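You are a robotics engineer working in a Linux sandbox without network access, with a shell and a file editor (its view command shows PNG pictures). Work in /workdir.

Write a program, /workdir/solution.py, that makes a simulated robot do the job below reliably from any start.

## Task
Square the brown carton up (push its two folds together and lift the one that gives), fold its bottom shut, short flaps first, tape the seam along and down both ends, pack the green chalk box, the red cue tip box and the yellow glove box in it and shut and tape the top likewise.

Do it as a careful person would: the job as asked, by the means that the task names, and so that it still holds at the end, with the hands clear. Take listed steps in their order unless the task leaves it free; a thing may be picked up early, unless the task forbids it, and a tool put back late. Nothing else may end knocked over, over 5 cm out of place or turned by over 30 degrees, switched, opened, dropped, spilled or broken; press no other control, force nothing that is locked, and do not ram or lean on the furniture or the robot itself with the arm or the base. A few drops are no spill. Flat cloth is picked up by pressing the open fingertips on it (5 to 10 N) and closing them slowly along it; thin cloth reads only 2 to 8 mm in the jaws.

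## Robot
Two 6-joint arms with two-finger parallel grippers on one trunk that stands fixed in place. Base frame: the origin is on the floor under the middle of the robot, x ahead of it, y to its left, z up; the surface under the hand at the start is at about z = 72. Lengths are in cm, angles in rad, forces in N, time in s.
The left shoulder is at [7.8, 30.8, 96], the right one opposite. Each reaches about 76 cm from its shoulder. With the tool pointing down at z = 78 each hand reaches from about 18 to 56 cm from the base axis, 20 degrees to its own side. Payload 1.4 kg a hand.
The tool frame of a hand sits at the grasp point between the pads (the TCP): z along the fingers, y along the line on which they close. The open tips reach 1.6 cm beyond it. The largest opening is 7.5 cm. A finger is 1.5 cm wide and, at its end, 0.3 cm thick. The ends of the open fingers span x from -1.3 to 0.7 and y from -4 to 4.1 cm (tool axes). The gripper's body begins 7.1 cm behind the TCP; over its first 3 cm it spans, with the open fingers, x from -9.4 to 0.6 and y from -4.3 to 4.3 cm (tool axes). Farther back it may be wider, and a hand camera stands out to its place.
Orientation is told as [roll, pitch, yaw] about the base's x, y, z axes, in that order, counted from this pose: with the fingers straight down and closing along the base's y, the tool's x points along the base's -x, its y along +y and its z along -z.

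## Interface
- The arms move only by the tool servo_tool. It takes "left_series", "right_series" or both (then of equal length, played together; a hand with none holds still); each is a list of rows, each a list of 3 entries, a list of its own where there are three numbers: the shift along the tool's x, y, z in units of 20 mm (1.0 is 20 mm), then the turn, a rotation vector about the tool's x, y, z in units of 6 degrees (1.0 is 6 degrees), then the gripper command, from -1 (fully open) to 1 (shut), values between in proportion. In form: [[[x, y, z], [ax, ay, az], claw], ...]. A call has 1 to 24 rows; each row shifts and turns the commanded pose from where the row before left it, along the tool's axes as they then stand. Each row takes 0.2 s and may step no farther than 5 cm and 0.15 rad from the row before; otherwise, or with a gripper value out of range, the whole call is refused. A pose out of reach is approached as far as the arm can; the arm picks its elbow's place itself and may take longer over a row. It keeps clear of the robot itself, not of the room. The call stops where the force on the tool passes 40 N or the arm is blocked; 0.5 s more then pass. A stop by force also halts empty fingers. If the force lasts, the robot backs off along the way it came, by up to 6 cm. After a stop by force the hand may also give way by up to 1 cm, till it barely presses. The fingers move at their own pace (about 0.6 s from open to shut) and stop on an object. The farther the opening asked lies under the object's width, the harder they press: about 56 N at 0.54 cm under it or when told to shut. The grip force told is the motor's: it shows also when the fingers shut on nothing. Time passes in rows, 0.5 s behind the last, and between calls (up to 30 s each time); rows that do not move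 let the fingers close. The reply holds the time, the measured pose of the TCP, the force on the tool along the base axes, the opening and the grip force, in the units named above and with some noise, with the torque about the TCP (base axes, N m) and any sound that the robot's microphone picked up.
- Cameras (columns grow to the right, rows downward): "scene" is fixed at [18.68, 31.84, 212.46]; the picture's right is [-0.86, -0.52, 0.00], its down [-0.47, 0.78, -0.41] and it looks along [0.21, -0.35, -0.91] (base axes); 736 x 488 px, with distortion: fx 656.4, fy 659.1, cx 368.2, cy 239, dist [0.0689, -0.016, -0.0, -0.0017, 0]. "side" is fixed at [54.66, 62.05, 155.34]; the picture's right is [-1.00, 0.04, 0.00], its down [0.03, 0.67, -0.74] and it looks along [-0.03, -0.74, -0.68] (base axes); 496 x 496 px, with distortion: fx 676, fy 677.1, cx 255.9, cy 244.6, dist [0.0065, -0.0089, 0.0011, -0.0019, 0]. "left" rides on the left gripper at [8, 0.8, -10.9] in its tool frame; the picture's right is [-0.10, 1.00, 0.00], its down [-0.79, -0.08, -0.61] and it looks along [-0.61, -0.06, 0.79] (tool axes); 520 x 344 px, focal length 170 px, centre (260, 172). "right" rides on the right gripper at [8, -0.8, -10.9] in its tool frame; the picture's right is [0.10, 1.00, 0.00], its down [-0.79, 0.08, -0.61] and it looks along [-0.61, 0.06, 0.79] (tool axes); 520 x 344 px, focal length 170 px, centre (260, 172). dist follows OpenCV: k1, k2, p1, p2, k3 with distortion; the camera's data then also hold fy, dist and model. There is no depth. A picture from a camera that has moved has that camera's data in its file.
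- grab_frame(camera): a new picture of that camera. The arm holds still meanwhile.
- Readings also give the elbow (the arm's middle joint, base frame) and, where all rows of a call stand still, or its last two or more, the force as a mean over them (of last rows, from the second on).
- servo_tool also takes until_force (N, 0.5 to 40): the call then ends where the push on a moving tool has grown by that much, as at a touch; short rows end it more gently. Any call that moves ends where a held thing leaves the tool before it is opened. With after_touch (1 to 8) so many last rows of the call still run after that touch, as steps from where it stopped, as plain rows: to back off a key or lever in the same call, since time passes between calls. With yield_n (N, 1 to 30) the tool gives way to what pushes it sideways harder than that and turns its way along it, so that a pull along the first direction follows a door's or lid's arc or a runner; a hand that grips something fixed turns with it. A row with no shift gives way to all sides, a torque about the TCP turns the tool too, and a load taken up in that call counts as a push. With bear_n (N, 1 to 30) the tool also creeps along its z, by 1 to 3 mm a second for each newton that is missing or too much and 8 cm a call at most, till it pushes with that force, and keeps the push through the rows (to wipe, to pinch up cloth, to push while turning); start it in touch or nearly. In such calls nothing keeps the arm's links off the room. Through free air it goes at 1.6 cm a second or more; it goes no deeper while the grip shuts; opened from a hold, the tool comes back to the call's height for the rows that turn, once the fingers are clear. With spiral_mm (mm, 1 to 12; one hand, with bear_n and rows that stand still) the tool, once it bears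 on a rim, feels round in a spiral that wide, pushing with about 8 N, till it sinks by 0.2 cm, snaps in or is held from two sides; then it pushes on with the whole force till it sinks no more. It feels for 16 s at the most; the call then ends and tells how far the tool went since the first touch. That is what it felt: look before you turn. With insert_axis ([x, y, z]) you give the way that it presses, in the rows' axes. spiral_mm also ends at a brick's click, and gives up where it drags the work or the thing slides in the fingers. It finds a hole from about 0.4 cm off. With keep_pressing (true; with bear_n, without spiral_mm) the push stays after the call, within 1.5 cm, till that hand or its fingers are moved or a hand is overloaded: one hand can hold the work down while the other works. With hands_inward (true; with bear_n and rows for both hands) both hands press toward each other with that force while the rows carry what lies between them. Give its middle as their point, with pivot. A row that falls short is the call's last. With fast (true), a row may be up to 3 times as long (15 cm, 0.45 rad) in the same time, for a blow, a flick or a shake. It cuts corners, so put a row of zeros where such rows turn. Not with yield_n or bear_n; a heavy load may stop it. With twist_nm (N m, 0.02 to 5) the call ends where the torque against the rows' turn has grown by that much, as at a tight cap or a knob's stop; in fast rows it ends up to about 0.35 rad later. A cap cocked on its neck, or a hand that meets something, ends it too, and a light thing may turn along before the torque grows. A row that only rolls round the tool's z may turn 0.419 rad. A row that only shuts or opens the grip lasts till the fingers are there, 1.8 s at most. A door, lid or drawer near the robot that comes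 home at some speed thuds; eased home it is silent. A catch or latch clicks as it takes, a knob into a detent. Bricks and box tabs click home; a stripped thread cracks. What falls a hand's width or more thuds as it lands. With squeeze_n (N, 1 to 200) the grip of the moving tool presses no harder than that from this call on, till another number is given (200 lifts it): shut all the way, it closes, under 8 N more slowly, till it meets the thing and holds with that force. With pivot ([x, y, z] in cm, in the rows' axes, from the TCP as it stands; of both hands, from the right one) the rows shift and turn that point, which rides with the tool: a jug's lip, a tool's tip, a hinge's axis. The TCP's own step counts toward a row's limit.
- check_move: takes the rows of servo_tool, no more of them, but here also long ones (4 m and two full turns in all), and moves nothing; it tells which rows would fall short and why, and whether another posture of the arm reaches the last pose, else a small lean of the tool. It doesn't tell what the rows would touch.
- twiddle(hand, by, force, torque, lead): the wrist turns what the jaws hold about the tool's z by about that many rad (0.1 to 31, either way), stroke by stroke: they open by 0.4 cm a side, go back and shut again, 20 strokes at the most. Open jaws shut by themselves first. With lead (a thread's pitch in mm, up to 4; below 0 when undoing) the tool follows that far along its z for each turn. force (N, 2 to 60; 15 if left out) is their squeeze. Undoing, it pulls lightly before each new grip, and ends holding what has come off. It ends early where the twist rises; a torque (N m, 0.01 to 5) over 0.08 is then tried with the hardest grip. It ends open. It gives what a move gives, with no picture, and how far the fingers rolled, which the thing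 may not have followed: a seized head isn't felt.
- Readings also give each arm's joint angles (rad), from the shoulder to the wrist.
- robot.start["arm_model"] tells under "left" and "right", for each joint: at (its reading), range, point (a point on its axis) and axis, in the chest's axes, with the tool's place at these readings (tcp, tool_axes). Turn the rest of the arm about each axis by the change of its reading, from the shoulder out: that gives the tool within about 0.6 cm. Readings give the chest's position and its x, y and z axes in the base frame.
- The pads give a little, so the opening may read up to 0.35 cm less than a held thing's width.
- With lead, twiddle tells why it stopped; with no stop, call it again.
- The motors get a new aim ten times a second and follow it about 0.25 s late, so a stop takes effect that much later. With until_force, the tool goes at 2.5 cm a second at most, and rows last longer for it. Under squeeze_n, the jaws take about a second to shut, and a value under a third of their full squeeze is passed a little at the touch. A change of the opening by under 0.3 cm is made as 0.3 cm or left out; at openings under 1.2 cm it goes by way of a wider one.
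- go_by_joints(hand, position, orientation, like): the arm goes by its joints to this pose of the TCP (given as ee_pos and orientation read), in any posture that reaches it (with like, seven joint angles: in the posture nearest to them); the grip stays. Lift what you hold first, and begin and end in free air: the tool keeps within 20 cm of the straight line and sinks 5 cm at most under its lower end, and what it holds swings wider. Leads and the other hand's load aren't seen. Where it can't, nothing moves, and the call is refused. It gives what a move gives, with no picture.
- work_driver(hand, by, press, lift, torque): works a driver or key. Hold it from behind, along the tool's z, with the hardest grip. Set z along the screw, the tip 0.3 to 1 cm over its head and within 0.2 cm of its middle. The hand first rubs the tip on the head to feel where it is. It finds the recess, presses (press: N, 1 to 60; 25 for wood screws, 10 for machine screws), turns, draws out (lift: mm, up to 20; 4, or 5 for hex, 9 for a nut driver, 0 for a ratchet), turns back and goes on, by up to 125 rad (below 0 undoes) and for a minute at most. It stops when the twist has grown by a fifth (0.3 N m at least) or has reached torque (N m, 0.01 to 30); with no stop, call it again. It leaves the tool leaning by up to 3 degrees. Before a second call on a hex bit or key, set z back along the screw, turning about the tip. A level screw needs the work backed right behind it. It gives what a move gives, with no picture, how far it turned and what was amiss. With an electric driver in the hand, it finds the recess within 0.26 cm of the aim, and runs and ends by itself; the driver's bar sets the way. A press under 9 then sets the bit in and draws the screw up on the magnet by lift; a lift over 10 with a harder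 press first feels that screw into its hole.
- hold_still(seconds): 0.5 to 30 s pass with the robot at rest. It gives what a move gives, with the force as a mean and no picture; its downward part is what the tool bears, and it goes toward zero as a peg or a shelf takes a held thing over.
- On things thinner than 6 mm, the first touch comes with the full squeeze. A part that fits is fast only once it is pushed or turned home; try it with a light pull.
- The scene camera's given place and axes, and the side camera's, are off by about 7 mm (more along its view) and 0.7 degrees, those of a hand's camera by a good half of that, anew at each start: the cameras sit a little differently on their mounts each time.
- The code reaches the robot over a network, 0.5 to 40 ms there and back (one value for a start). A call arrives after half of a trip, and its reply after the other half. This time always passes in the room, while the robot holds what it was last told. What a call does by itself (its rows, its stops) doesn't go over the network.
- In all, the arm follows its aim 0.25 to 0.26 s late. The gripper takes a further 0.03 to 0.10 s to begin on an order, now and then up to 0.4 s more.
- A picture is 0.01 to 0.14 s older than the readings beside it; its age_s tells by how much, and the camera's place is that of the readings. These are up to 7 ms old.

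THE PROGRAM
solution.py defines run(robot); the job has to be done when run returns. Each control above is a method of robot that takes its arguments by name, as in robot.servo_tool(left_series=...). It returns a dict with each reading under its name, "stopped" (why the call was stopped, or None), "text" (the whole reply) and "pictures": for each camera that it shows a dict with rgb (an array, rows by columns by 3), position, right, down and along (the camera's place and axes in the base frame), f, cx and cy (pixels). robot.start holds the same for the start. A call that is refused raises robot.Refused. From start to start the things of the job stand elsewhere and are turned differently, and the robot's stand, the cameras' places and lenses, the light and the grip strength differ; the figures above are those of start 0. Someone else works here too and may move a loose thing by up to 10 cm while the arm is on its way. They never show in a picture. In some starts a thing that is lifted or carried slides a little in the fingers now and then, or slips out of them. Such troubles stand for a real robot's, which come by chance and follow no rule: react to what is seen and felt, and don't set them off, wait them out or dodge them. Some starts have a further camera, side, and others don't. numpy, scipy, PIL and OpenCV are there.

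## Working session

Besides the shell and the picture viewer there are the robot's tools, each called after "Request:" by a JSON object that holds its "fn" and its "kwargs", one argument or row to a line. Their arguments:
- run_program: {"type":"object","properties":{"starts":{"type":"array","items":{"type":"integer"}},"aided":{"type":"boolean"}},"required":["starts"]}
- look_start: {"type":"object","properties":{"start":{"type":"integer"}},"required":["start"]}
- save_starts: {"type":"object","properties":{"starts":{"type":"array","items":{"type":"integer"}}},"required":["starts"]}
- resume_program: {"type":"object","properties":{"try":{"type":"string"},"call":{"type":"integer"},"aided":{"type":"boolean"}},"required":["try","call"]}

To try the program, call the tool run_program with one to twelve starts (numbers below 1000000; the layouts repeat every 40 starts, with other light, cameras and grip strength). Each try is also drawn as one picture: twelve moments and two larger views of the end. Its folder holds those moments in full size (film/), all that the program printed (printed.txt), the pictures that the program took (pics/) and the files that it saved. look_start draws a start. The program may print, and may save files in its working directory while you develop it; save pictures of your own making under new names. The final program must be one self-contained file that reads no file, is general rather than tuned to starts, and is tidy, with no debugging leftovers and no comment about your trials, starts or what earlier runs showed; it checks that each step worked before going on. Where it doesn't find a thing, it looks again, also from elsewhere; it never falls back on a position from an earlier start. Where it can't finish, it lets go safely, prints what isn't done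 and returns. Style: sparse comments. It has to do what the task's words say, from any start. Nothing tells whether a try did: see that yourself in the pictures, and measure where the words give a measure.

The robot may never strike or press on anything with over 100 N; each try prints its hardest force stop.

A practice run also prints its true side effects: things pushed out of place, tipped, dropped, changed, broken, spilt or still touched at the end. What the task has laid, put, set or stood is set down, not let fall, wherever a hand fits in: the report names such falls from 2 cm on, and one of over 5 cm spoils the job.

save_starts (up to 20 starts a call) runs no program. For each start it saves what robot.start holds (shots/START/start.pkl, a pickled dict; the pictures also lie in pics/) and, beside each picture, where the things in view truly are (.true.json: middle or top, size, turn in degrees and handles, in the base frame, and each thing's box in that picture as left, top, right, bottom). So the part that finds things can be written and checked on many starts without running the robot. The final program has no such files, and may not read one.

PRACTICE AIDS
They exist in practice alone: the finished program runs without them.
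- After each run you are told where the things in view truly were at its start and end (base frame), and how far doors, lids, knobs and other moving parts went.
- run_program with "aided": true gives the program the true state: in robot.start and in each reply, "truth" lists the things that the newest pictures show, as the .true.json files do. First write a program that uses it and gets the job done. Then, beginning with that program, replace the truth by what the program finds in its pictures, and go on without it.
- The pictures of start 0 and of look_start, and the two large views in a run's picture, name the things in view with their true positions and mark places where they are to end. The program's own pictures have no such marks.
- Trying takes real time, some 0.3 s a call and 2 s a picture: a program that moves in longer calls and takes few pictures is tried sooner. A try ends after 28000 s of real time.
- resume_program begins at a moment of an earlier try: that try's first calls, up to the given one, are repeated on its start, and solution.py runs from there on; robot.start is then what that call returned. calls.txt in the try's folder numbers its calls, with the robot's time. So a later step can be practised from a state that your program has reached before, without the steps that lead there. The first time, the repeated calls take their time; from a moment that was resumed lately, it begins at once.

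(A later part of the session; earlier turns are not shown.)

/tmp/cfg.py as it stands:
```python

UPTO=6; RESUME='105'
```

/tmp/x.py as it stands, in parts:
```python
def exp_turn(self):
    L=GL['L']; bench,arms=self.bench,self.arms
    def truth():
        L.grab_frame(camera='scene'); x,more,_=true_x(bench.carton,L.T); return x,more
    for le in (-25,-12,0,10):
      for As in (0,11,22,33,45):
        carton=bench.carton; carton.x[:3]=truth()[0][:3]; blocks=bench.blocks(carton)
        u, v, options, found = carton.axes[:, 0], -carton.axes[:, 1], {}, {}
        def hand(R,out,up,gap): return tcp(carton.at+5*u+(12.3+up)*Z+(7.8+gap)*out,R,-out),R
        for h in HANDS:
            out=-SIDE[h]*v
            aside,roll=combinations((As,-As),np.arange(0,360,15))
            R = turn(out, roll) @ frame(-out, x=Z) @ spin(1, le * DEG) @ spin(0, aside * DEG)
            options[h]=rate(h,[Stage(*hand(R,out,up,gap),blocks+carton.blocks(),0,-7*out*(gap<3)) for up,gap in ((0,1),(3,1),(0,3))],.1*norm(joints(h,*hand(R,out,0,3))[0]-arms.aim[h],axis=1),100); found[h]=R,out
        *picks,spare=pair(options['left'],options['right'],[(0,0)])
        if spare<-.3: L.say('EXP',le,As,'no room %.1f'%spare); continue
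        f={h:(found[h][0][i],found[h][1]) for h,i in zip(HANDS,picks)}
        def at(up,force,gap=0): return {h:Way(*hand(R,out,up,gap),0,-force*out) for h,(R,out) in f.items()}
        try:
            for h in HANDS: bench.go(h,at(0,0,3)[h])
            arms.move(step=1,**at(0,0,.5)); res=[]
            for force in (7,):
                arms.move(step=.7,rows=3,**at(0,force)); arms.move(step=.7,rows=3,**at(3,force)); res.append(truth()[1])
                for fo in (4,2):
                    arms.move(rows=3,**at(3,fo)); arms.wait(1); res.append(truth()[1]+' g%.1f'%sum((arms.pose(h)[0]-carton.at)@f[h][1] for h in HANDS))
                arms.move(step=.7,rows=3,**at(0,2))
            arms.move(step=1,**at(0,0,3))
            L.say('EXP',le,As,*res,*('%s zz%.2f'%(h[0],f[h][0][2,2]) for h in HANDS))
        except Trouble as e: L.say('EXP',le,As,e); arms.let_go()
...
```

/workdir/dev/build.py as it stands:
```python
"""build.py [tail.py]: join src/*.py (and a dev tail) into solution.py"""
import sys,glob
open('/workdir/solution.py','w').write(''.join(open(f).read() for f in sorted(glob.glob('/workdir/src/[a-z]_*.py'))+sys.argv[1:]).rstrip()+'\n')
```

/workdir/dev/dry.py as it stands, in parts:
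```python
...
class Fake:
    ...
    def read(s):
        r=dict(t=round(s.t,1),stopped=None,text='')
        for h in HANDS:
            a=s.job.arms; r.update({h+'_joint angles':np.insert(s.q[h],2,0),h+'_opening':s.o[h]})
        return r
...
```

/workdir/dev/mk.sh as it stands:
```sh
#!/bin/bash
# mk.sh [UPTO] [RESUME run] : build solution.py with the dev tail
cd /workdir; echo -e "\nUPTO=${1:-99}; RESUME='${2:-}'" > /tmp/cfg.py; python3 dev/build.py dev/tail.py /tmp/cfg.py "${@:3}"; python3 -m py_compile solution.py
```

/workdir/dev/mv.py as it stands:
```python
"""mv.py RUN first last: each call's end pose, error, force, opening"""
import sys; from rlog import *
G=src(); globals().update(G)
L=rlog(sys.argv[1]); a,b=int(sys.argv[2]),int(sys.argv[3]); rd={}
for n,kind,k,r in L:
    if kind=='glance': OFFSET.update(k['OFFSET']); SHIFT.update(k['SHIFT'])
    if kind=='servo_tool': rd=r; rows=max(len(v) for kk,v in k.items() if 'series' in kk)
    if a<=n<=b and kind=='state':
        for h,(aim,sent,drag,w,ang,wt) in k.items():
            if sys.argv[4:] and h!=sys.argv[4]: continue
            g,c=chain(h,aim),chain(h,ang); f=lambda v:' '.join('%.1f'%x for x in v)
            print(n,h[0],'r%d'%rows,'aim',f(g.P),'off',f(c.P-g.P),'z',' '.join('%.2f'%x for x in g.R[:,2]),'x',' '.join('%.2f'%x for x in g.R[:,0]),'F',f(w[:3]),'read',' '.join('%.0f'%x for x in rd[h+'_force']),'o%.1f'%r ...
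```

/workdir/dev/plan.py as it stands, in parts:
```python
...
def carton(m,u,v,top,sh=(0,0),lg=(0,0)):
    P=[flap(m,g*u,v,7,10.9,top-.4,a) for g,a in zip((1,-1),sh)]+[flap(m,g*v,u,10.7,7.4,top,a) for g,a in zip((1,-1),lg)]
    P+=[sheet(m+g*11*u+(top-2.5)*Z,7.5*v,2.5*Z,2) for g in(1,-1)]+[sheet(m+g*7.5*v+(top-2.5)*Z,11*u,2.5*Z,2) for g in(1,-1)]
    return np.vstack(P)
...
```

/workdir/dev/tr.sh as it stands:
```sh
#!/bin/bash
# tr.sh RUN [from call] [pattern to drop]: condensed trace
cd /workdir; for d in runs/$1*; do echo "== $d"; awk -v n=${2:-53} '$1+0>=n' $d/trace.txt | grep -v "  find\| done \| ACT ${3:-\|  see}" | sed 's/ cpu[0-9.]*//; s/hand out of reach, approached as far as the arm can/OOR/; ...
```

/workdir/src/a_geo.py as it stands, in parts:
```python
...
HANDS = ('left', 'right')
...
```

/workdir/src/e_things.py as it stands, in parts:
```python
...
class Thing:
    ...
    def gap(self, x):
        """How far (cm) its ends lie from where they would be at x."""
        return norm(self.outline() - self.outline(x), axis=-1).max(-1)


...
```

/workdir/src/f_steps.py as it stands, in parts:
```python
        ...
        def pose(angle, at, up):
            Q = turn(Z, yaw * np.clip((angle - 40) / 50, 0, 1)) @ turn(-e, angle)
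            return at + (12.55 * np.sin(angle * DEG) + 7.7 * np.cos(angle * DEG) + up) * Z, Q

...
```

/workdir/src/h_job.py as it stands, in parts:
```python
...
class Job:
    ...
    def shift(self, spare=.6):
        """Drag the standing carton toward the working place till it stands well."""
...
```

Request:
{"fn": "resume_program", "kwargs": {
  "try": "105_start99",
  "call": 290,
  "aided": true
}}

```text
start 99: the program ran to its end; ended at 821 s after 203 calls; force stops 0; side effects: none; picture: runs/108_start99/film.png
truly, at the start (base frame, cm): brown carton middle [41.2, -9.9, 72.2], turned -129.0 degrees; green chalk box middle [41.0, 13.1, 73.4], turned -118.0 degrees; brown carton inside top [37.7, -7.1, 79.8], turned -129.0 degrees; red cue tip box middle [55.1, 8.0, 73.5], turned -158.0 degrees; yellow glove box middle [61.6, -0.1, 73.7], turned 37.0 degrees; brown carton back bottom flap middle [24.9, -16.0, 73.1], turned to 0.0 degrees (shut 90.0, open 0.0); brown carton back wall middle [31.8, -21.6, 73.1], turned to 178.0 degrees (shut 90.0, open 0.0); brown carton right bottom flap middle [23.0, -19.0, 72.4], turned to -0.0 degrees (shut 90.0, open 0.0); brown carton back top flap middle [38.8, -27.1, 73.1], turned to 0.0 degrees (shut 90.0, open 0.0); brown carton front bottom flap middle [34.3, -4.3, 72.2], turned to 0.0 degrees (shut 90.0, open 0.0); brown carton left bottom flap middle [36.8, -1.8, 72.8], turned to 0.0 degrees (shut 90.0, open 0.0); brown carton left wall middle [43.4, -7.1, 72.8], turned to 2.0 degrees (shut 90.0, open 0.0); brown carton front top flap middle [48.1, -15.4, 72.2], turned to 0.0 degrees (shut 90.0, open 0.0); brown carton left top flap middle [50.0, -12.4, 72.8], turned to 0.0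 degrees (shut 90.0, open 0.0); carton leaflet middle [55.8, -34.2, 85.3], turned -126.0 degrees; red tape gun middle [13.7, -40.5, 74.9], turned -53.0 degrees
truly, at the end (base frame, cm): brown carton middle [32.8, -10.9, 84.6], turned -43.0 degrees; green chalk box middle [41.0, 13.1, 73.4], turned -118.0 degrees; brown carton inside top [38.0, -5.2, 89.1], turned -43.0 degrees; red cue tip box middle [55.1, 8.0, 73.5], turned -158.0 degrees; yellow glove box middle [61.6, -0.1, 73.7], turned 37.0 degrees; brown carton back wall middle [43.7, 0.0, 84.6], turned to 92.6 degrees (shut 90.0, open 0.0); brown carton front bottom flap middle [35.4, -8.1, 89.7], turned to 90.1 degrees (shut 90.0, open 0.0); brown carton front top flap middle [32.8, -10.8, 75.8], turned to 0.3 degrees (shut 90.0, open 0.0); brown carton back bottom flap middle [41.1, -2.8, 89.7], turned to 90.1 degrees (shut 90.0, open 0.0); brown carton back top flap middle [43.6, 0.0, 75.8], turned to 0.7 degrees (shut 90.0, open 0.0); brown carton left bottom flap middle [32.7, -0.6, 89.2], turned to 91.2 degrees (shut 90.0, open 0.0); brown carton left wall middle [30.0, 2.1, 84.6], turned to 87.4 degrees (shut 90.0, open 0.0); brown carton left top flap middle [30.0, 2.1, 76.2], turned to -0.0 degrees (shut 90.0, open 0.0); brown carton right bottom flap middle [43.8, -10.3, 89.3], turned to 90.6 degrees (shut 90.0, open 0.0); brown carton right wall middle [46.5, -13.0, 84.6], turned to 87.4 degrees (shut 90.0, open 0.0); carton leaflet middle [56.5, -35.3, 85.3], turned -129.0 degrees
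truly, parts that move: brown carton back bottom flap turns from 90 (shut) to 0 (open) degrees: 0 at the start, 0 to 90.3 on the way, 90.1 at the end; brown carton back wall turns from 90 (shut) to 0 (open) degrees: 178 at the start, 92.6 to 178 on the way, 92.6 at the end; brown carton right bottom flap turns from 90 (shut) to 0 (open) degrees: -0 at the start, -0 to 91.3 on the way, 90.6 at the end; brown carton back top flap turns from 90 (shut) to 0 (open) degrees: 0 at the start, 0 to 2 on the way, 0.7 at the end; brown carton front bottom flap turns from 90 (shut) to 0 (open) degrees: 0 at the start, 0 to 90.3 on the way, 90.1 at the end; brown carton left bottom flap turns from 90 (shut) to 0 (open) degrees: 0 at the start, 0 to 91.6 on the way, 91.2 at the end; brown carton left wall turns from 90 (shut) to 0 (open) degrees: 2 at the start, 2 to 87.4 on the way, 87.4 at the end; brown carton front top flap turns from 90 (shut) to 0 (open) degrees: 0 at the start, 0 to 1.2 on the way, 0.3 at the end
END t821
```

```bash
cd /workdir; grep -E "EXP|!" runs/108_start99/trace.txt | cut -c1-150
```

```text
 291   596 EXP -25 0 no room -3.0
 307   620 EXP -25 11 z12.6 tilt90 z12.6 tilt90 g19.0 z12.6 tilt90 g19.1 l zz-0.37 r zz-0.45
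 322   636 EXP -25 22 z12.6 tilt90 z12.6 tilt90 g18.9 z12.6 tilt90 g19.0 l zz-0.46 r zz-0.48
 337   651 EXP -25 33 z14.4 tilt91 z12.6 tilt90 g18.6 z12.6 tilt90 g18.7 l zz-0.62 r zz-0.58
 352   667 EXP -25 45 z14.7 tilt91 z14.8 tilt91 g18.2 z14.8 tilt90 g18.3 l zz-0.76 r zz-0.71
 353   667 EXP -12 0 no room -9.0
 354   667 EXP -12 11 no room -2.9
 369   685 EXP -12 22 z12.8 tilt91 z12.6 tilt90 g18.8 z12.6 tilt90 g18.9 l zz-0.37 r zz-0.35
 384   701 EXP -12 33 z14.5 tilt90 z12.6 tilt90 g18.5 z12.6 tilt90 g18.6 l zz-0.54 r zz-0.51
 399   717 EXP -12 45 z14.5 tilt90 z14.7 tilt89 g18.1 z14.6 tilt89 g18.3 l zz-0.71 r zz-0.69
 400   717 EXP 0 0 no room -11.8
 401   717 EXP 0 11 no room -6.6
 416   736 EXP 0 22 z14.4 tilt90 z14.7 tilt89 g18.6 z14.7 tilt89 g18.6 l zz-0.26 r zz-0.32
 431   753 EXP 0 33 z12.6 tilt90 z12.6 tilt90 g18.3 z12.6 tilt90 g18.3 l zz-0.47 r zz-0.39
 446   769 EXP 0 45 z14.5 tilt90 z14.7 tilt89 g17.9 z14.5 tilt90 g18.1 l zz-0.68 r zz-0.61
 447   769 EXP 10 0 no room -7.4
 448   769 EXP 10 11 no room -4.9
 463   788 EXP 10 22 z14.5 tilt89 z14.6 tilt87 g18.7 z14.7 tilt86 g18.8 l zz-0.25 r zz-0.32
 478   805 EXP 10 33 z14.5 tilt89 z12.7 tilt90 g18.4 z12.6 tilt90 g18.5 l zz-0.49 r zz-0.40
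 493   821 EXP 10 45 z14.5 tilt89 z14.5 tilt89 g18.1 z14.6 tilt90 g18.1 l zz-0.67 r zz-0.55
```

```bash
cd /workdir; python3 - <<'E'
s=open('/tmp/x.py').read()
s=s.replace("for le in (-25,-12,0,10):","for le in (-20,-6,5,15):").replace("(0,11,22,33,45)","(17,22,28,34,40,48,56)")
s=s.replace("for force in (7,):","for force in (8,):").replace("for fo in (4,2):","for fo in (5,2):").replace("res.append(truth()[1])","res.append(truth()[1]+' N%.0f,%.0f'%tuple(arms.read[h+'_force']@f[h][1] for h in HANDS))")
s=s.replace("+' g%.1f'%sum((arms.pose(h)[0]-carton.at)@f[h][1] for h in HANDS)","+' N%.0f,%.0f'%tuple(arms.read[h+'_force']@f[h][1] for h in HANDS)")
s=s.replace("'%s zz%.2f'%(h[0],f[h][0][2,2])","'%s x%.2f y%.2f xz%.2f'%(h[0],*(-f[h][1]@arms.pose(h)[1])[:2],f[h][0][2,0])")
s=s.replace("carton.x[:3]=truth()[0][:3];","carton.x[:3]=truth()[0][:3]; self.shift(2) if carton.gap(self.work)>7 else 0;")
open('/tmp/x.py','w').write(s)
E
dev/mk.sh 6 105 /tmp/x.py
```

```text
(no output)
```

Request:
{"fn": "resume_program", "kwargs": {
  "try": "105_start99",
  "call": 290,
  "aided": true
}}

```text
start 99: the program ran to its end; ended at 1418 s after 669 calls; force stops 0; side effects: none; picture: runs/109_start99/film.png
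truly, at the start (base frame, cm): brown carton middle [41.2, -9.9, 72.2], turned -129.0 degrees; green chalk box middle [41.0, 13.1, 73.4], turned -118.0 degrees; brown carton inside top [37.7, -7.1, 79.8], turned -129.0 degrees; red cue tip box middle [55.1, 8.0, 73.5], turned -158.0 degrees; yellow glove box middle [61.6, -0.1, 73.7], turned 37.0 degrees; brown carton back bottom flap middle [24.9, -16.0, 73.1], turned to 0.0 degrees (shut 90.0, open 0.0); brown carton back wall middle [31.8, -21.6, 73.1], turned to 178.0 degrees (shut 90.0, open 0.0); brown carton right bottom flap middle [23.0, -19.0, 72.4], turned to -0.0 degrees (shut 90.0, open 0.0); brown carton back top flap middle [38.8, -27.1, 73.1], turned to 0.0 degrees (shut 90.0, open 0.0); brown carton front bottom flap middle [34.3, -4.3, 72.2], turned to 0.0 degrees (shut 90.0, open 0.0); brown carton left bottom flap middle [36.8, -1.8, 72.8], turned to 0.0 degrees (shut 90.0, open 0.0); brown carton left wall middle [43.4, -7.1, 72.8], turned to 2.0 degrees (shut 90.0, open 0.0); brown carton front top flap middle [48.1, -15.4, 72.2], turned to 0.0 degrees (shut 90.0, open 0.0); brown carton left top flap middle [50.0, -12.4, 72.8], turned to 0.0 degrees (shut 90.0, open 0.0); carton leaflet middle [55.8, -34.2, 85.3], turned -126.0 degrees; red tape gun middle [13.7, -40.5, 74.9], turned -53.0 degrees
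truly, at the end (base frame, cm): brown carton middle [27.7, -6.6, 84.6], turned -40.0 degrees; green chalk box middle [41.0, 13.1, 73.4], turned -118.0 degrees; brown carton inside top [32.6, -0.7, 89.1], turned -40.0 degrees; red cue tip box middle [55.1, 8.0, 73.5], turned -158.0 degrees; yellow glove box middle [61.6, -0.1, 73.7], turned 37.0 degrees; brown carton back wall middle [38.1, 4.7, 84.6], turned to 92.6 degrees (shut 90.0, open 0.0); brown carton front bottom flap middle [30.2, -3.7, 89.7], turned to 89.8 degrees (shut 90.0, open 0.0); brown carton front top flap middle [27.7, -6.6, 75.8], turned to -0.5 degrees (shut 90.0, open 0.0); brown carton back bottom flap middle [35.6, 1.8, 89.7], turned to 89.8 degrees (shut 90.0, open 0.0); brown carton back top flap middle [38.0, 4.7, 75.8], turned to 1.4 degrees (shut 90.0, open 0.0); brown carton left bottom flap middle [27.1, 3.7, 89.3], turned to 90.8 degrees (shut 90.0, open 0.0); brown carton left wall middle [24.3, 6.2, 84.6], turned to 87.4 degrees (shut 90.0, open 0.0); brown carton left top flap middle [24.3, 6.2, 76.2], turned to 0.0 degrees (shut 90.0, open 0.0); brown carton right bottom flap middle [38.7, -5.5, 89.3], turned to 90.3 degrees (shut 90.0, open 0.0); brown carton right wall middle [41.5, -8.1, 84.6], turned to 87.4 degrees (shut 90.0, open 0.0); red tape gun middle [26.4, -45.3, 74.9], turned -87.0 degrees
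truly, parts that move: brown carton back bottom flap turns from 90 (shut) to 0 (open) degrees: 0 at the start, 0 to 90.3 on the way, 89.8 at the end; brown carton back wall turns from 90 (shut) to 0 (open) degrees: 178 at the start, 92.6 to 178 on the way, 92.6 at the end; brown carton right bottom flap turns from 90 (shut) to 0 (open) degrees: -0 at the start, -0 to 91.3 on the way, 90.3 at the end; brown carton back top flap turns from 90 (shut) to 0 (open) degrees: 0 at the start, 0 to 2 on the way, 1.4 at the end; brown carton front bottom flap turns from 90 (shut) to 0 (open) degrees: 0 at the start, 0 to 90.3 on the way, 89.8 at the end; brown carton left bottom flap turns from 90 (shut) to 0 (open) degrees: 0 at the start, 0 to 91.6 on the way, 90.8 at the end; brown carton left wall turns from 90 (shut) to 0 (open) degrees: 2 at the start, 2 to 87.4 on the way, 87.4 at the end; brown carton front top flap turns from 90 (shut) to 0 (open) degrees: 0 at the start, -0.6 to 1.4 on the way, -0.5 at the end
Trouble: no flap stands up to drag the carton by
Trouble: no flap stands up to drag the carton by
Trouble: no flap stands up to drag the carton by
Trouble: no flap stands up to drag the carton by
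Trouble: no flap stands up to drag the carton by
Trouble: no flap stands up to drag the carton by
Trouble: no flap stands up to drag the carton by
Trouble: no flap stands up to drag the carton by
Trouble: no flap stands up to drag the carton by
Trouble: no flap stands up to drag the carton by
Trouble: no flap stands up to drag the carton by
Trouble: no flap stands up to drag the carton by
Trouble: no flap stands up to drag the carton by
Trouble: no flap stands up to drag the carton by
Trouble: no flap stands up to drag the carton by
Trouble: no flap stands up to drag the carton by
Trouble: no flap stands up to drag the carton by
Trouble: no flap stands up to drag the carton by
Trouble: no flap stands up to drag the carton by
Trouble: no flap stands up to drag the carton by
Trouble: no flap stands up to drag the carton by
Trouble: no flap stands up to drag the carton by
Trouble: no flap stands up to drag the carton by
Trouble: no flap stands up to drag the carton by
Trouble: no flap stands up to drag the carton by
Trouble: no flap stands up to drag the carton by
Trouble: no flap stands up to drag the carton by
Trouble: no flap stands up to drag the carton by
Trouble: no flap stands up to drag the carton by
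Trouble: no flap stands up to drag the carton by
Trouble: no flap stands up to drag the carton by
Trouble: no flap stands up to drag the carton by
Trouble: no flap stands up to drag the carton by
END t1418
```

```bash
cd /workdir; grep -E "EXP|!" runs/109_start99/trace.txt | cut -c11-170 | sed 's/tilt/t/g'
```

```text
 EXP -20 17 z12.6 t90 N7,5 z12.6 t90 N4,6 z12.6 t90 N2,3 l x0.34 y-0.28 xz0.24 r x0.35 y0.27 xz0.91
 EXP -20 22 z12.7 t90 N7,7 z12.6 t90 N4,6 z12.6 t90 N3,3 l x0.35 y-0.36 xz0.24 r x0.35 y0.35 xz0.91
 EXP -20 28 z12.6 t90 N7,7 z12.6 t90 N7,5 z12.6 t90 N3,3 l x0.35 y-0.44 xz0.24 r x0.35 y0.43 xz0.81
 EXP -20 34 z14.6 t90 N8,7 z14.6 t91 N5,4 z12.6 t90 N4,3 l x0.35 y-0.53 xz0.24 r x0.35 y0.52 xz0.66
 EXP -20 40 z14.5 t90 N8,9 z14.7 t89 N6,4 z12.7 t90 N2,2 l x0.35 y-0.60 xz0.24 r x0.34 y0.60 xz0.66
 EXP -20 48 z14.7 t91 N7,7 z14.8 t89 N6,5 z14.8 t89 N3,1 l x0.35 y-0.70 xz0.24 r x0.36 y0.69 xz0.66
 EXP -20 56 z14.6 t90 N7,8 z14.8 t90 N5,6 z14.8 t90 N4,3 l x0.35 y-0.78 xz-0.00 r x0.35 y0.78 xz0.66
 EXP -6 17 no room -1.5
 EXP -6 22 z14.8 t93 N7,6 z14.7 t90 N5,5 z14.7 t89 N5,3 l x0.11 y-0.38 xz-0.50 r x0.12 y0.36 xz0.70
 EXP -6 28 z13.0 t93 N7,7 z12.8 t91 N4,5 z12.6 t90 N8,2 l x0.10 y-0.47 xz-0.50 r x0.11 y0.46 xz0.86
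 EXP -6 34 z14.7 t93 N8,5 z12.6 t90 N7,3 z12.6 t90 N5,1 l x0.10 y-0.57 xz-0.50 r x0.11 y0.55 xz0.86
 EXP -6 40 z14.7 t92 N8,7 z14.7 t91 N6,4 z14.7 t91 N3,1 l x0.10 y-0.65 xz-0.26 r x0.11 y0.64 xz0.86
 EXP -6 48 z14.5 t91 N7,8 z14.6 t91 N5,5 z14.5 t90 N5,3 l x0.11 y-0.75 xz-0.26 r x0.12 y0.74 xz0.70
 EXP -6 56 z14.6 t91 N8,8 z14.7 t90 N6,6 z14.7 t89 N3,3 l x0.10 y-0.83 xz-0.26 r x0.12 y0.82 xz0.70
 EXP 5 17 no room -5.0
 EXP 5 22 no room -2.7
 EXP 5 28 z12.7 t90 N8,6 z12.7 t90 N10,3 z12.7 t90 N1,1 l x-0.09 y-0.47 xz-0.86 r x-0.07 y0.47 xz0.50
 EXP 5 34 z14.7 t89 N7,5 z14.4 t90 N7,3 z12.7 t90 N4,2 l x-0.08 y-0.56 xz-0.70 r x-0.07 y0.55 xz0.70
 EXP 5 40 z14.6 t89 N7,6 z14.6 t89 N4,5 z14.6 t89 N4,2 l x-0.08 y-0.64 xz-0.70 r x-0.08 y0.64 xz0.70
 EXP 5 48 z14.5 t89 N8,8 z14.5 t89 N6,6 z14.5 t89 N2,3 l x-0.10 y-0.75 xz-0.50 r x-0.08 y0.74 xz0.70
 EXP 5 56 z14.7 t90 N8,7 z14.7 t89 N6,5 z14.7 t90 N4,2 l x-0.09 y-0.83 xz-0.50 r x-0.08 y0.82 xz0.86
 EXP 15 17 no room -2.8
 EXP 15 22 no room -0.5
 EXP 15 28 z12.6 t90 N9,6 z12.6 t90 N4,5 z12.6 t90 N4,-0 l x-0.26 y-0.46 xz-0.84 r x-0.24 y0.46 xz0.25
 EXP 15 34 z14.7 t91 N7,5 z12.6 t90 N5,3 z12.6 t90 N2,1 l x-0.26 y-0.54 xz-0.68 r x-0.25 y0.54 xz0.48
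 EXP 15 40 z14.7 t91 N7,5 z14.6 t89 N6,3 z12.6 t90 N3,-1 l x-0.26 y-0.63 xz-0.68 r x-0.24 y0.62 xz0.68
 EXP 15 48 z14.5 t89 N8,8 z14.6 t89 N4,4 z14.7 t89 N4,1 l x-0.26 y-0.72 xz-0.48 r x-0.26 y-0.71 xz-0.93
 EXP 15 56 z14.4 t90 N8,7 z14.5 t89 N5,5 z14.5 t89 N3,3 l x-0.26 y-0.81 xz-0.48 r x-0.26 y-0.79 xz-0.68
```

```bash
cd /workdir; for a in "88 419 421" "93 523 525" "101 345 347" "84 422 424" "95 514 517"; do set -- $a; echo $1; dev/py dev/mv.py 105_start$1 $2 $3 | sed -E 's/ z .* read/ read/' | paste - - | cut -c1-170; done; dev/tr.sh 105_start100 405 '\|XX' | head -14 | cut -c1-150
```

```text
88
419 l r7 aim 52.4 -4.8 84.6 off -0.7 -0.3 0.1 read -4 16 2 o0.0	419 r r7 aim 43.8 -21.2 84.6 off 0.3 -0.1 -0.4 read -12 -6 1 o0.0
420 l r7 aim 53.5 -5.5 80.4 off -0.8 -0.2 -0.1 read -2 15 2 o0.0	420 r r7 aim 44.9 -21.8 80.3 off 0.2 -0.1 -0.2 read -13 -8 2 o0.0
421 l r13 aim 46.2 -1.2 79.2 off -3.8 -0.0 -1.6 read 7 8 -6 o0.0	421 r r13 aim 37.5 -17.5 79.1 off 5.7 -1.3 3.3 read 4 -15 0 o0.0
93
523 l r7 aim 56.6 -2.4 84.8 off -1.4 -0.7 -0.3 read -4 16 1 o0.0	523 r r7 aim 47.4 -18.3 84.7 off 0.2 -0.3 -0.4 read -13 -9 2 o0.0
524 l r7 aim 57.7 -3.1 80.5 off -1.3 -0.9 0.0 read -7 15 3 o0.0	524 r r7 aim 48.5 -19.0 80.4 off -0.2 -0.2 -0.4 read -12 -8 3 o0.0
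525 l r13 aim 50.4 1.4 79.4 off -3.7 -0.8 -1.7 read 11 6 -6 o0.0	525 r r13 aim 41.2 -14.5 79.2 off 6.4 -0.4 6.9 read 3 -12 1 o0.0
101
345 l r7 aim 59.9 -0.0 84.6 off -1.4 -0.4 -0.9 read -9 16 1 o0.0	345 r r7 aim 52.3 -17.1 84.1 off 0.4 0.1 0.1 read -10 -9 2 o0.0
346 l r7 aim 61.0 -0.5 80.3 off -2.7 -0.5 -2.5 read -11 17 1 o0.0	346 r r7 aim 53.4 -17.7 79.8 off 1.3 -0.1 1.5 read -8 -10 5 o0.0
347 l r13 aim 53.4 3.2 79.1 off -4.4 -1.0 -2.7 read 8 6 -7 o0.0	347 r r13 aim 45.8 -13.9 78.6 off 3.8 -0.6 3.5 read 4 -11 -1 o0.0
84
422 l r8 aim 54.9 0.8 87.5 off 0.9 -1.2 1.8 read -4 13 2 o0.0	422 r r8 aim 50.5 -17.2 86.8 off -1.7 1.1 -1.1 read -12 -8 3 o0.0
423 l r7 aim 58.1 -0.1 84.9 off 2.1 -2.0 4.6 read -3 11 4 o0.0	423 r r7 aim 53.6 -18.0 84.2 off -1.9 1.1 -0.9 read -13 -10 2 o0.0
424 l r7 aim 59.2 -0.4 80.6 off 2.8 -2.6 5.6 read -3 11 5 o0.0	424 r r7 aim 54.8 -18.3 79.9 off -2.6 1.5 -0.7 read -13 -9 4 o0.0
95
514 l r7 aim 53.8 -12.3 84.8 off -0.2 -0.7 1.2 read -4 15 2 o0.0	514 r r7 aim 45.5 -28.7 84.6 off -0.4 0.7 -0.4 read -13 -5 1 o0.0
515 l r7 aim 54.8 -12.9 80.5 off 0.2 -1.3 2.5 read -4 14 4 o0.0	515 r r7 aim 46.6 -29.3 80.3 off -1.1 1.1 -0.4 read -13 -5 2 o0.0
516 l r13 aim 47.4 -8.7 79.3 off -1.6 0.0 -1.0 read 12 7 -4 o0.0	516 r r13 aim 39.2 -25.0 79.1 off 0.9 -0.1 0.2 read -2 -14 -3 o0.0
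517 l r3 aim 47.4 -8.7 77.3 off -1.2 -0.2 0.7 read -3 17 8 o0.0	517 r r3 aim 39.2 -25.0 77.1 off 0.9 -0.2 0.4 read -8 -16 6 o0.0
== runs/105_start100
 405 810 see carton off1.3 [36.4 -2.2 148.1] err [-3.5 1.9 0.3] z11.3 tilt87 f0.85/3.0
 405 810 hyp Toppled [36.4 -2.2 148.1] f0.85/3.0 s1251
 405 810 hyp Standing [38.1 -3.7 142.0 3.8 92.0 92.1 90.0 90.0] f0.67/3.0 s993
 405 810 hyp Standing [37.9 -3.4 142.5 5.5 0.0 0.0 0.0 -0.0] f0.69/3.0 s1060
 405 810 plan rolling left right room2.4
 410 820 see carton off0.5 [36.3 -2.3 149.9] err [-3.6 1.8 2.2] z11.3 tilt87 f0.95/1.3
 429 857 see carton off11.1 [38.0 -8.1 174.7] err [-2.3 0.5 -1.6] z5.2 tilt90 f0.67/3.0 f0.67/3.0
 429 857 hyp Toppled [38.0 -8.1 174.7] f0.67/3.0 s1013
 429 857 hyp Standing [40.1 -8.6 173.9 2.3 0.0 0.0 -0.0 -0.0] f0.91/3.0 s1462
 434 867 see carton off0.1 [40.0 -8.6 174.0 2.9 0.0 0.0 -0.0 -0.0] err [-0.3 0.1 0.0 0.6 -0.2 -0.7 -1.3 -1.4] z5.2 tilt90 f0.93/3.0
 434 867 TROUBLE the carton has slipped from the fingertips
 443 876 see carton off0.1 [40.1 -8.6 173.9 3.3 0.0 0.0 -0.0 -0.0] err [-0.2 0.1 -0.1 1.0 -0.2 -0.7 -1.3 -1.4] z5.2 tilt90 f0.92/3.0
 443 876 STEP 6 packing the green box
```

```bash
cd /workdir; cat dev/sq4.py | cut -c1-250; dev/py dev/sq4.py 103_start8{0,1,2,3,9} 103_start9{0,1,2} 105_start{84,88,93,94,95,98,99,100,101} | cut -c1-175; for r in 93 95 101; do dev/tr.sh 105_start$r | grep "! .*limit" | sed -E "s/.*\[\('stopped', 'stopped in//; s/the force on the tool passed its limit//; s/\(the readings.*//" | tr '\n' ';'; echo; done
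```

```text
"""sq4.py runs...: squaring attempts: tips (along, height) in the true carton's axes after each call, read forces"""
from an import *
import re,sys
for run in sys.argv[1:]:
    L=rlog(run); tr=open(f'/workdir/runs/{run}/trace.txt').read().split('\n'); G_=glances(run)
    for k,l in enumerate(tr):
        if 'ACT squaring' not in l: continue
        a=int(l.split()[0]); e_=next(m for m in tr[k+1:] if 'done' in m or 'TROUBLE' in m); b=int(e_.split()[0]); g=G_[max(n for n in G_ if n<=a)]
        OFFSET.update(g['OFFSET']); SHIFT.update(g['SHIFT'])
        f=g['T']['brown carton']; A=spin(2,f['yaw']*DEG); after=G_[min(n for n in G_ if n>b)]['T']['brown carton back wall']['now']
        S=[(e[0],e[2]) for e in L if e[1]=='state' and a<e[0]<=b]; C={e[0]:e[3] for e in L if e[1]=='servo_tool'}; out=[]
        tip=lambda h,s:(lambda c:(c.P+c.R@TIP-vec(*f['centre'][:2],TABLE))@A)(chain(h,s[h][4]))
        t0={h:tip(h,S[1][1]) for h in HANDS}
        zz={h:chain(h,S[1][1][h][4]).R for h in HANDS}
        for n,s in S[3:8]:
            if len(s)<2: continue
            l_,r_=tip('left',s),tip('right',s)
            out.append('%.1f %.1f/%.1f F%d,%d'%(r_[0]-l_[0],l_[2]-t0['left'][2],r_[2]-t0['right'][2],-vec(*C[n]['left_force'])@A[:,0],vec(*C[n]['right_force'])@A[:,0]))
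        print(run[9:],a,'%3.0f'%(180-after),'z%.1f,%.1f'%(t0['left'][2],t0['right'][2]),'r%d,%d'%tuple(norm((chain(h,S[1][1][h][4]).P-BASE[h])[:2]) for h in HANDS),' | '.join(out))
80 102   5 z0.3,0.3 r50,19 36.5 0.2/0.2 F11,13 | 36.2 0.3/1.0 F12,15 | 35.7 0.3/2.6 F16,19 | 35.3 0.3/2.7 F22,24 | 34.5 0.2/7.7 F8,16
80 128  10 z0.5,0.4 r50,20 36.2 0.1/0.2 F11,13 | 36.0 0.1/1.3 F12,15 | 35.2 0.2/3.4 F17,21 | 34.2 0.2/4.8 F22,26 | 34.5 0.0/7.3 F10,16
80 169  55 z0.2,0.2 r61,26 36.1 0.4/0.1 F11,15 | 35.7 0.3/1.5 F15,16 | 34.7 0.3/4.0 F18,23 | 18.9 0.3/8.4 F0,2
81 73  36 z0.3,0.2 r57,31 36.3 0.4/0.1 F11,13 | 36.0 0.4/1.4 F12,17 | 35.5 0.3/3.1 F15,20 | 34.8 0.5/3.8 F23,27 | 32.1 0.2/10.5 F7,10
82 75   7 z-0.1,0.3 r48,31 37.0 0.2/0.1 F12,14 | 36.7 0.2/1.4 F15,14 | 36.2 0.2/3.4 F17,18 | 35.5 0.3/4.1 F25,26 | 36.7 0.3/5.2 F3,2
82 104   2 z-0.1,0.3 r51,35 35.8 0.3/0.1 F9,15 | 25.9 0.4/4.1 F0,0 | 22.0 0.8/7.1 F0,2 | 16.8 2.1/8.9 F0,1 | 21.9 0.3/10.9 F-4,1
82 148  11 z-0.1,0.4 r50,29 37.0 0.2/0.1 F12,15 | 36.7 0.2/1.6 F11,14 | 36.1 0.3/3.4 F16,19 | 35.3 0.2/4.1 F27,29 | 30.6 0.2/12.1 F9,5
82 175  15 z-0.2,0.3 r51,30 
82 196  15 z-0.1,0.4 r50,30 
82 232  17 z-0.1,0.3 r51,31 36.8 0.2/0.1 F10,18 | 36.4 0.2/1.7 F13,12 | 26.5 0.2/6.5 F2,2 | 21.4 0.4/9.4 F9,8 | 22.6 0.2/11.6 F-5,2
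83 59  35 z0.3,0.5 r56,21 36.6 0.2/0.1 F11,13 | 36.3 0.2/1.1 F13,15 | 35.7 0.3/2.6 F17,20 | 35.3 0.3/2.8 F23,25 | 33.0 0.2/9.7 F9,14
89 92   8 z0.4,0.4 r51,15 37.1 -0.0/0.2 F11,16 | 36.9 -0.1/1.3 F13,16 | 36.3 -0.0/2.9 F16,18 | 35.7 -0.2/3.3 F26,26 | 35.1 -0.1/7.4 F7,13
89 119   9 z0.1,0.4 r50,17 36.5 0.1/0.2 F10,16 | 36.1 0.1/2.0 F13,16 | 35.0 0.1/4.4 F20,21 | 33.5 0.2/5.2 F22,26 | 34.8 0.7/7.0 F8,15
89 146   9 z-0.1,0.3 r47,17 36.6 0.3/0.2 F10,16 | 36.3 0.2/1.7 F10,17 | 35.1 0.3/4.2 F12,18 | 33.7 0.4/4.9 F23,29 | 35.0 0.2/7.3 F9,15
89 202  33 z-0.0,0.4 r49,17 37.1 0.1/0.2 F11,21 | 36.9 0.2/1.3 F15,17 | 36.1 0.2/3.5 F16,21 | 33.7 0.2/5.2 F25,27 | 34.8 0.2/7.4 F9,14
90 59  38 z0.6,0.4 r60,26 36.6 -0.3/0.1 F13,15 | 36.2 -0.3/1.4 F15,15 | 35.8 -0.3/2.8 F19,20 | 35.0 -0.2/3.2 F25,24 | 33.3 -0.3/9.2 F10,13
91 61   8 z-0.1,0.5 r56,17 36.7 0.3/0.1 F12,16 | 36.5 0.4/0.9 F15,16 | 36.0 0.4/2.6 F19,21 | 35.4 0.6/2.8 F20,24 | 34.8 0.4/7.4 F11,16
91 89  10 z0.0,0.5 r55,18 36.5 0.3/0.1 F12,17 | 36.1 0.3/1.4 F12,15 | 35.2 0.4/3.5 F18,21 | 34.4 0.5/4.2 F22,27 | 34.7 0.5/6.7 F10,18
91 115  11 z-0.3,0.5 r53,19 36.5 0.3/0.2 F10,16 | 35.9 0.4/1.7 F10,16 | 34.5 0.4/4.5 F18,22 | 33.8 0.5/5.1 F23,29 | 34.6 0.3/7.3 F8,15
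91 155  35 z-0.0,0.5 r57,19 36.9 0.2/0.2 F11,19 | 36.6 0.2/1.5 F16,17 | 35.7 0.2/3.4 F20,21 | 35.2 0.3/3.5 F23,26 | 31.9 0.2/9.6 F9,5
92 73  35 z0.2,0.4 r63,35 36.8 0.2/0.2 F12,11 | 36.4 0.2/1.3 F16,16 | 35.7 0.3/3.2 F19,22 | 34.9 0.4/3.6 F25,28 | 31.8 0.2/11.1 F9,10
84 73  38 z0.2,0.5 r60,25 36.3 0.3/0.0 F11,16 | 35.9 0.3/1.4 F15,17 | 35.2 0.2/3.0 F16,21 | 34.6 0.5/3.3 F23,28 | 32.2 0.2/10.2 F8,12
88 121  37 z0.3,0.5 r58,26 37.2 0.1/0.1 F13,18 | 36.9 0.2/1.6 F14,17 | 36.3 0.2/3.4 F19,19 | 35.8 0.2/3.7 F27,27 | 31.8 0.1/11.3 F9,10
93 88   5 z-0.0,0.4 r50,22 37.2 0.2/0.1 F12,15 | 36.9 0.1/1.6 F15,16 | 36.3 0.2/3.4 F19,19 | 35.7 0.3/3.8 F26,26 | 36.9 0.2/4.5 F1,2
93 117   2 z-0.1,0.4 r46,26 36.7 0.2/0.1 F12,17 | 27.1 0.6/4.0 F0,1 | 23.8 1.1/6.8 F1,0 | 19.2 1.9/8.2 F2,2 | 23.3 0.0/10.8 F-2,0
93 157  37 z0.1,0.3 r49,26 37.0 0.2/0.0 F13,17 | 36.8 0.2/1.4 F15,16 | 36.2 0.2/3.3 F18,19 | 35.7 0.2/3.4 F29,28 | 31.8 0.1/11.2 F7,8
94 105  36 z0.2,0.5 r46,18 36.9 0.1/0.2 F11,18 | 36.7 0.1/1.5 F14,16 | 36.2 0.1/3.2 F18,18 | 35.7 0.1/3.4 F23,25 | 33.0 0.1/9.9 F11,13
95 136   2 z0.1,0.4 r47,21 
95 159   2 z0.1,0.6 r47,21 
95 180   2 z0.1,0.4 r47,21 
95 215  34 z0.1,0.5 r51,20 36.8 0.2/0.1 F14,16 | 36.6 0.1/1.1 F15,17 | 36.0 0.1/2.8 F19,20 | 35.4 0.2/3.1 F26,28 | 32.5 0.2/9.4 F6,4
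98 88   2 z0.6,0.4 r55,26 36.9 -0.2/0.1 F14,17 | 36.7 -0.2/1.4 F15,15 | 36.3 -0.3/3.2 F20,22 | 35.9 -0.3/3.3 F27,29 | 35.9 -0.3/8.2 F11,15
98 114  37 z-0.2,0.4 r54,25 37.3 0.2/-0.0 F10,16 | 37.0 0.2/1.3 F15,15 | 36.6 0.2/3.0 F19,21 | 36.1 0.1/3.0 F24,25 | 32.9 0.2/10.1 F6,10
99 73  38 z0.1,0.3 r55,19 36.9 0.3/-0.0 F12,15 | 36.5 0.3/1.0 F13,16 | 35.9 0.2/2.8 F17,18 | 35.4 0.2/2.9 F26,25 | 32.9 0.2/9.9 F9,12
100 73  36 z-0.1,0.4 r51,23 37.2 0.2/0.1 F11,13 | 36.9 0.2/1.6 F14,15 | 36.3 0.2/3.2 F18,19 | 35.8 0.2/3.4 F25,25 | 32.3 0.2/10.8 F8,11
101 59  35 z0.0,0.3 r58,28 36.7 0.1/0.1 F10,12 | 36.3 0.1/1.3 F12,14 | 35.6 0.2/3.2 F17,18 | 35.0 0.2/3.4 F24,25 | 32.0 0.2/10.8 F8,11
 row 7 (right hand):  at 40 N ;
 row 10 (left hand):  at 40 N ; row 9 (left hand):  at 40 N ; row 8 (left hand):  at 40 N ;
 row 21 (right hand):  at 54 N ; row 4 (right hand):  at 51 N ; row 7 (right hand):  at 60 N ; row 4 (right hand):  at 46 N ;
```

```bash
cd /workdir; dev/tr.sh 105_start96 0 '\|XX' | grep -E "see|find|corner" | head -24 | cut -c1-130; ls runs/105_start96/film
```

```text
 0 0 STEP 0 finding the things
 54 88 corner [51.8 21.9 72.0] [-45.4] offsets [-0.1 0.6 0.2 1.9 -1.7 -1.0] [0.0 0.4 0.2 0.8 0.4 1.9] fixed 5
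 58 121 see red box off0.4 [55.6 -3.1 106.8] err [-0.2 -0.3 -1.2] z1.5 tilt0 f0.76/1.7
 73 150 see red box off0.6 [52.5 12.6 -118.0] err [0.1 0.2 -1.0] z1.5 tilt0 f0.81/2.6
 79 164 see carton off0.1 [43.1 -22.3 -166.5 1.6] err [-0.6 -0.1 -0.5 -0.4] tilt0 f0.94/2.0
 89 185 see carton off4.4 [54.9 -17.0 -126.8 0.3] err [-0.4 -0.0 0.2 -1.7] tilt0 f0.96/2.9 f0.96/2.9
 95 213 see carton off0.5 [54.8 -17.0 -127.5 0.6] err [-0.5 0.0 -0.5 -1.4] tilt0 f0.94/1.5
 104 228 see carton off0.7 [52.8 -18.7 -113.7 0.5] err [-0.3 0.0 -0.7 -1.5] tilt0 f0.95/2.9
 109 237 see carton off0.2 [52.6 -18.7 -113.6 1.2] err [-0.5 -0.0 -0.6 -0.8] tilt0 f0.98/1.6
 130 278 see carton off18.5 [40.1 -21.8 -93.6 20.0] err [-0.5 -0.2 0.4 -1.3] tilt0 f0.94/2.9 f0.94/2.9
 134 290 see yellow box off0.2 [44.0 0.3 36.7] err [-0.1 0.1 -2.3] z1.7 tilt0 f0.76/1.7
 143 304 see yellow box off0.7 [41.3 3.5 38.7] err [-0.2 0.1 -0.3] z1.7 tilt0 f0.70/2.8
 149 314 see carton off0.6 [40.1 -21.8 -94.9 20.1] err [-0.5 -0.2 -0.9 -1.2] tilt0 f0.95/2.1
 160 335 see carton off1.1 [55.0 -15.2 -111.6 0.3] err [-0.3 0.0 -0.6 -1.7] tilt0 f0.96/3.0
 165 345 see carton off0.3 [54.8 -15.2 -111.8 1.2] err [-0.5 0.0 -0.8 -0.8] tilt0 f0.98/1.6
 184 376 see carton off6.3 [50.6 -19.1 -113.3 4.1] err [-0.4 -0.0 -0.3 -1.9] tilt0 f0.96/3.0 f0.96/2.9
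 189 389 see carton off0.8 [50.5 -19.2 -114.5 4.3] err [-0.5 -0.1 -1.5 -1.7] tilt0 f0.94/2.4
 200 408 see carton off1.0 [53.1 -12.4 -112.8 0.2] err [-0.3 -0.0 -0.8 -1.8] tilt0 f0.97/2.9
 205 415 see carton off0.2 [53.0 -12.5 -112.8 0.8] err [-0.4 -0.1 -0.8 -1.2] tilt0 f0.96/2.0
 225 447 see carton off5.6 [51.3 -16.5 -108.4 10.5] err [-0.2 0.0 -0.4 -1.9] tilt0 f0.95/2.9 f0.95/2.9
 230 459 see carton off0.4 [51.0 -16.7 -108.1 9.1] err [-0.5 -0.2 -0.1 -3.3] tilt0 f0.95/1.8
 239 474 see carton off1.2 [53.7 -14.4 -117.0 0.2] err [-0.3 -0.1 -0.0 -1.8] tilt0 f0.96/2.9
 244 482 see carton off0.2 [53.5 -14.4 -117.1 0.9] err [-0.5 -0.1 -0.1 -1.1] tilt0 f0.97/1.7
 260 505 see carton off1.9 [53.3 -15.1 -114.6 2.7] err [-0.3 -0.0 -0.6 -2.3] tilt0 f0.96/3.0
00_0s.png
01_59s.png
02_128s.png
03_228s.png
04_332s.png
05_438s.png
06_513s.png
07_575s.png
08_649s.png
09_744s.png
10_819s.png
11_870s.png
```

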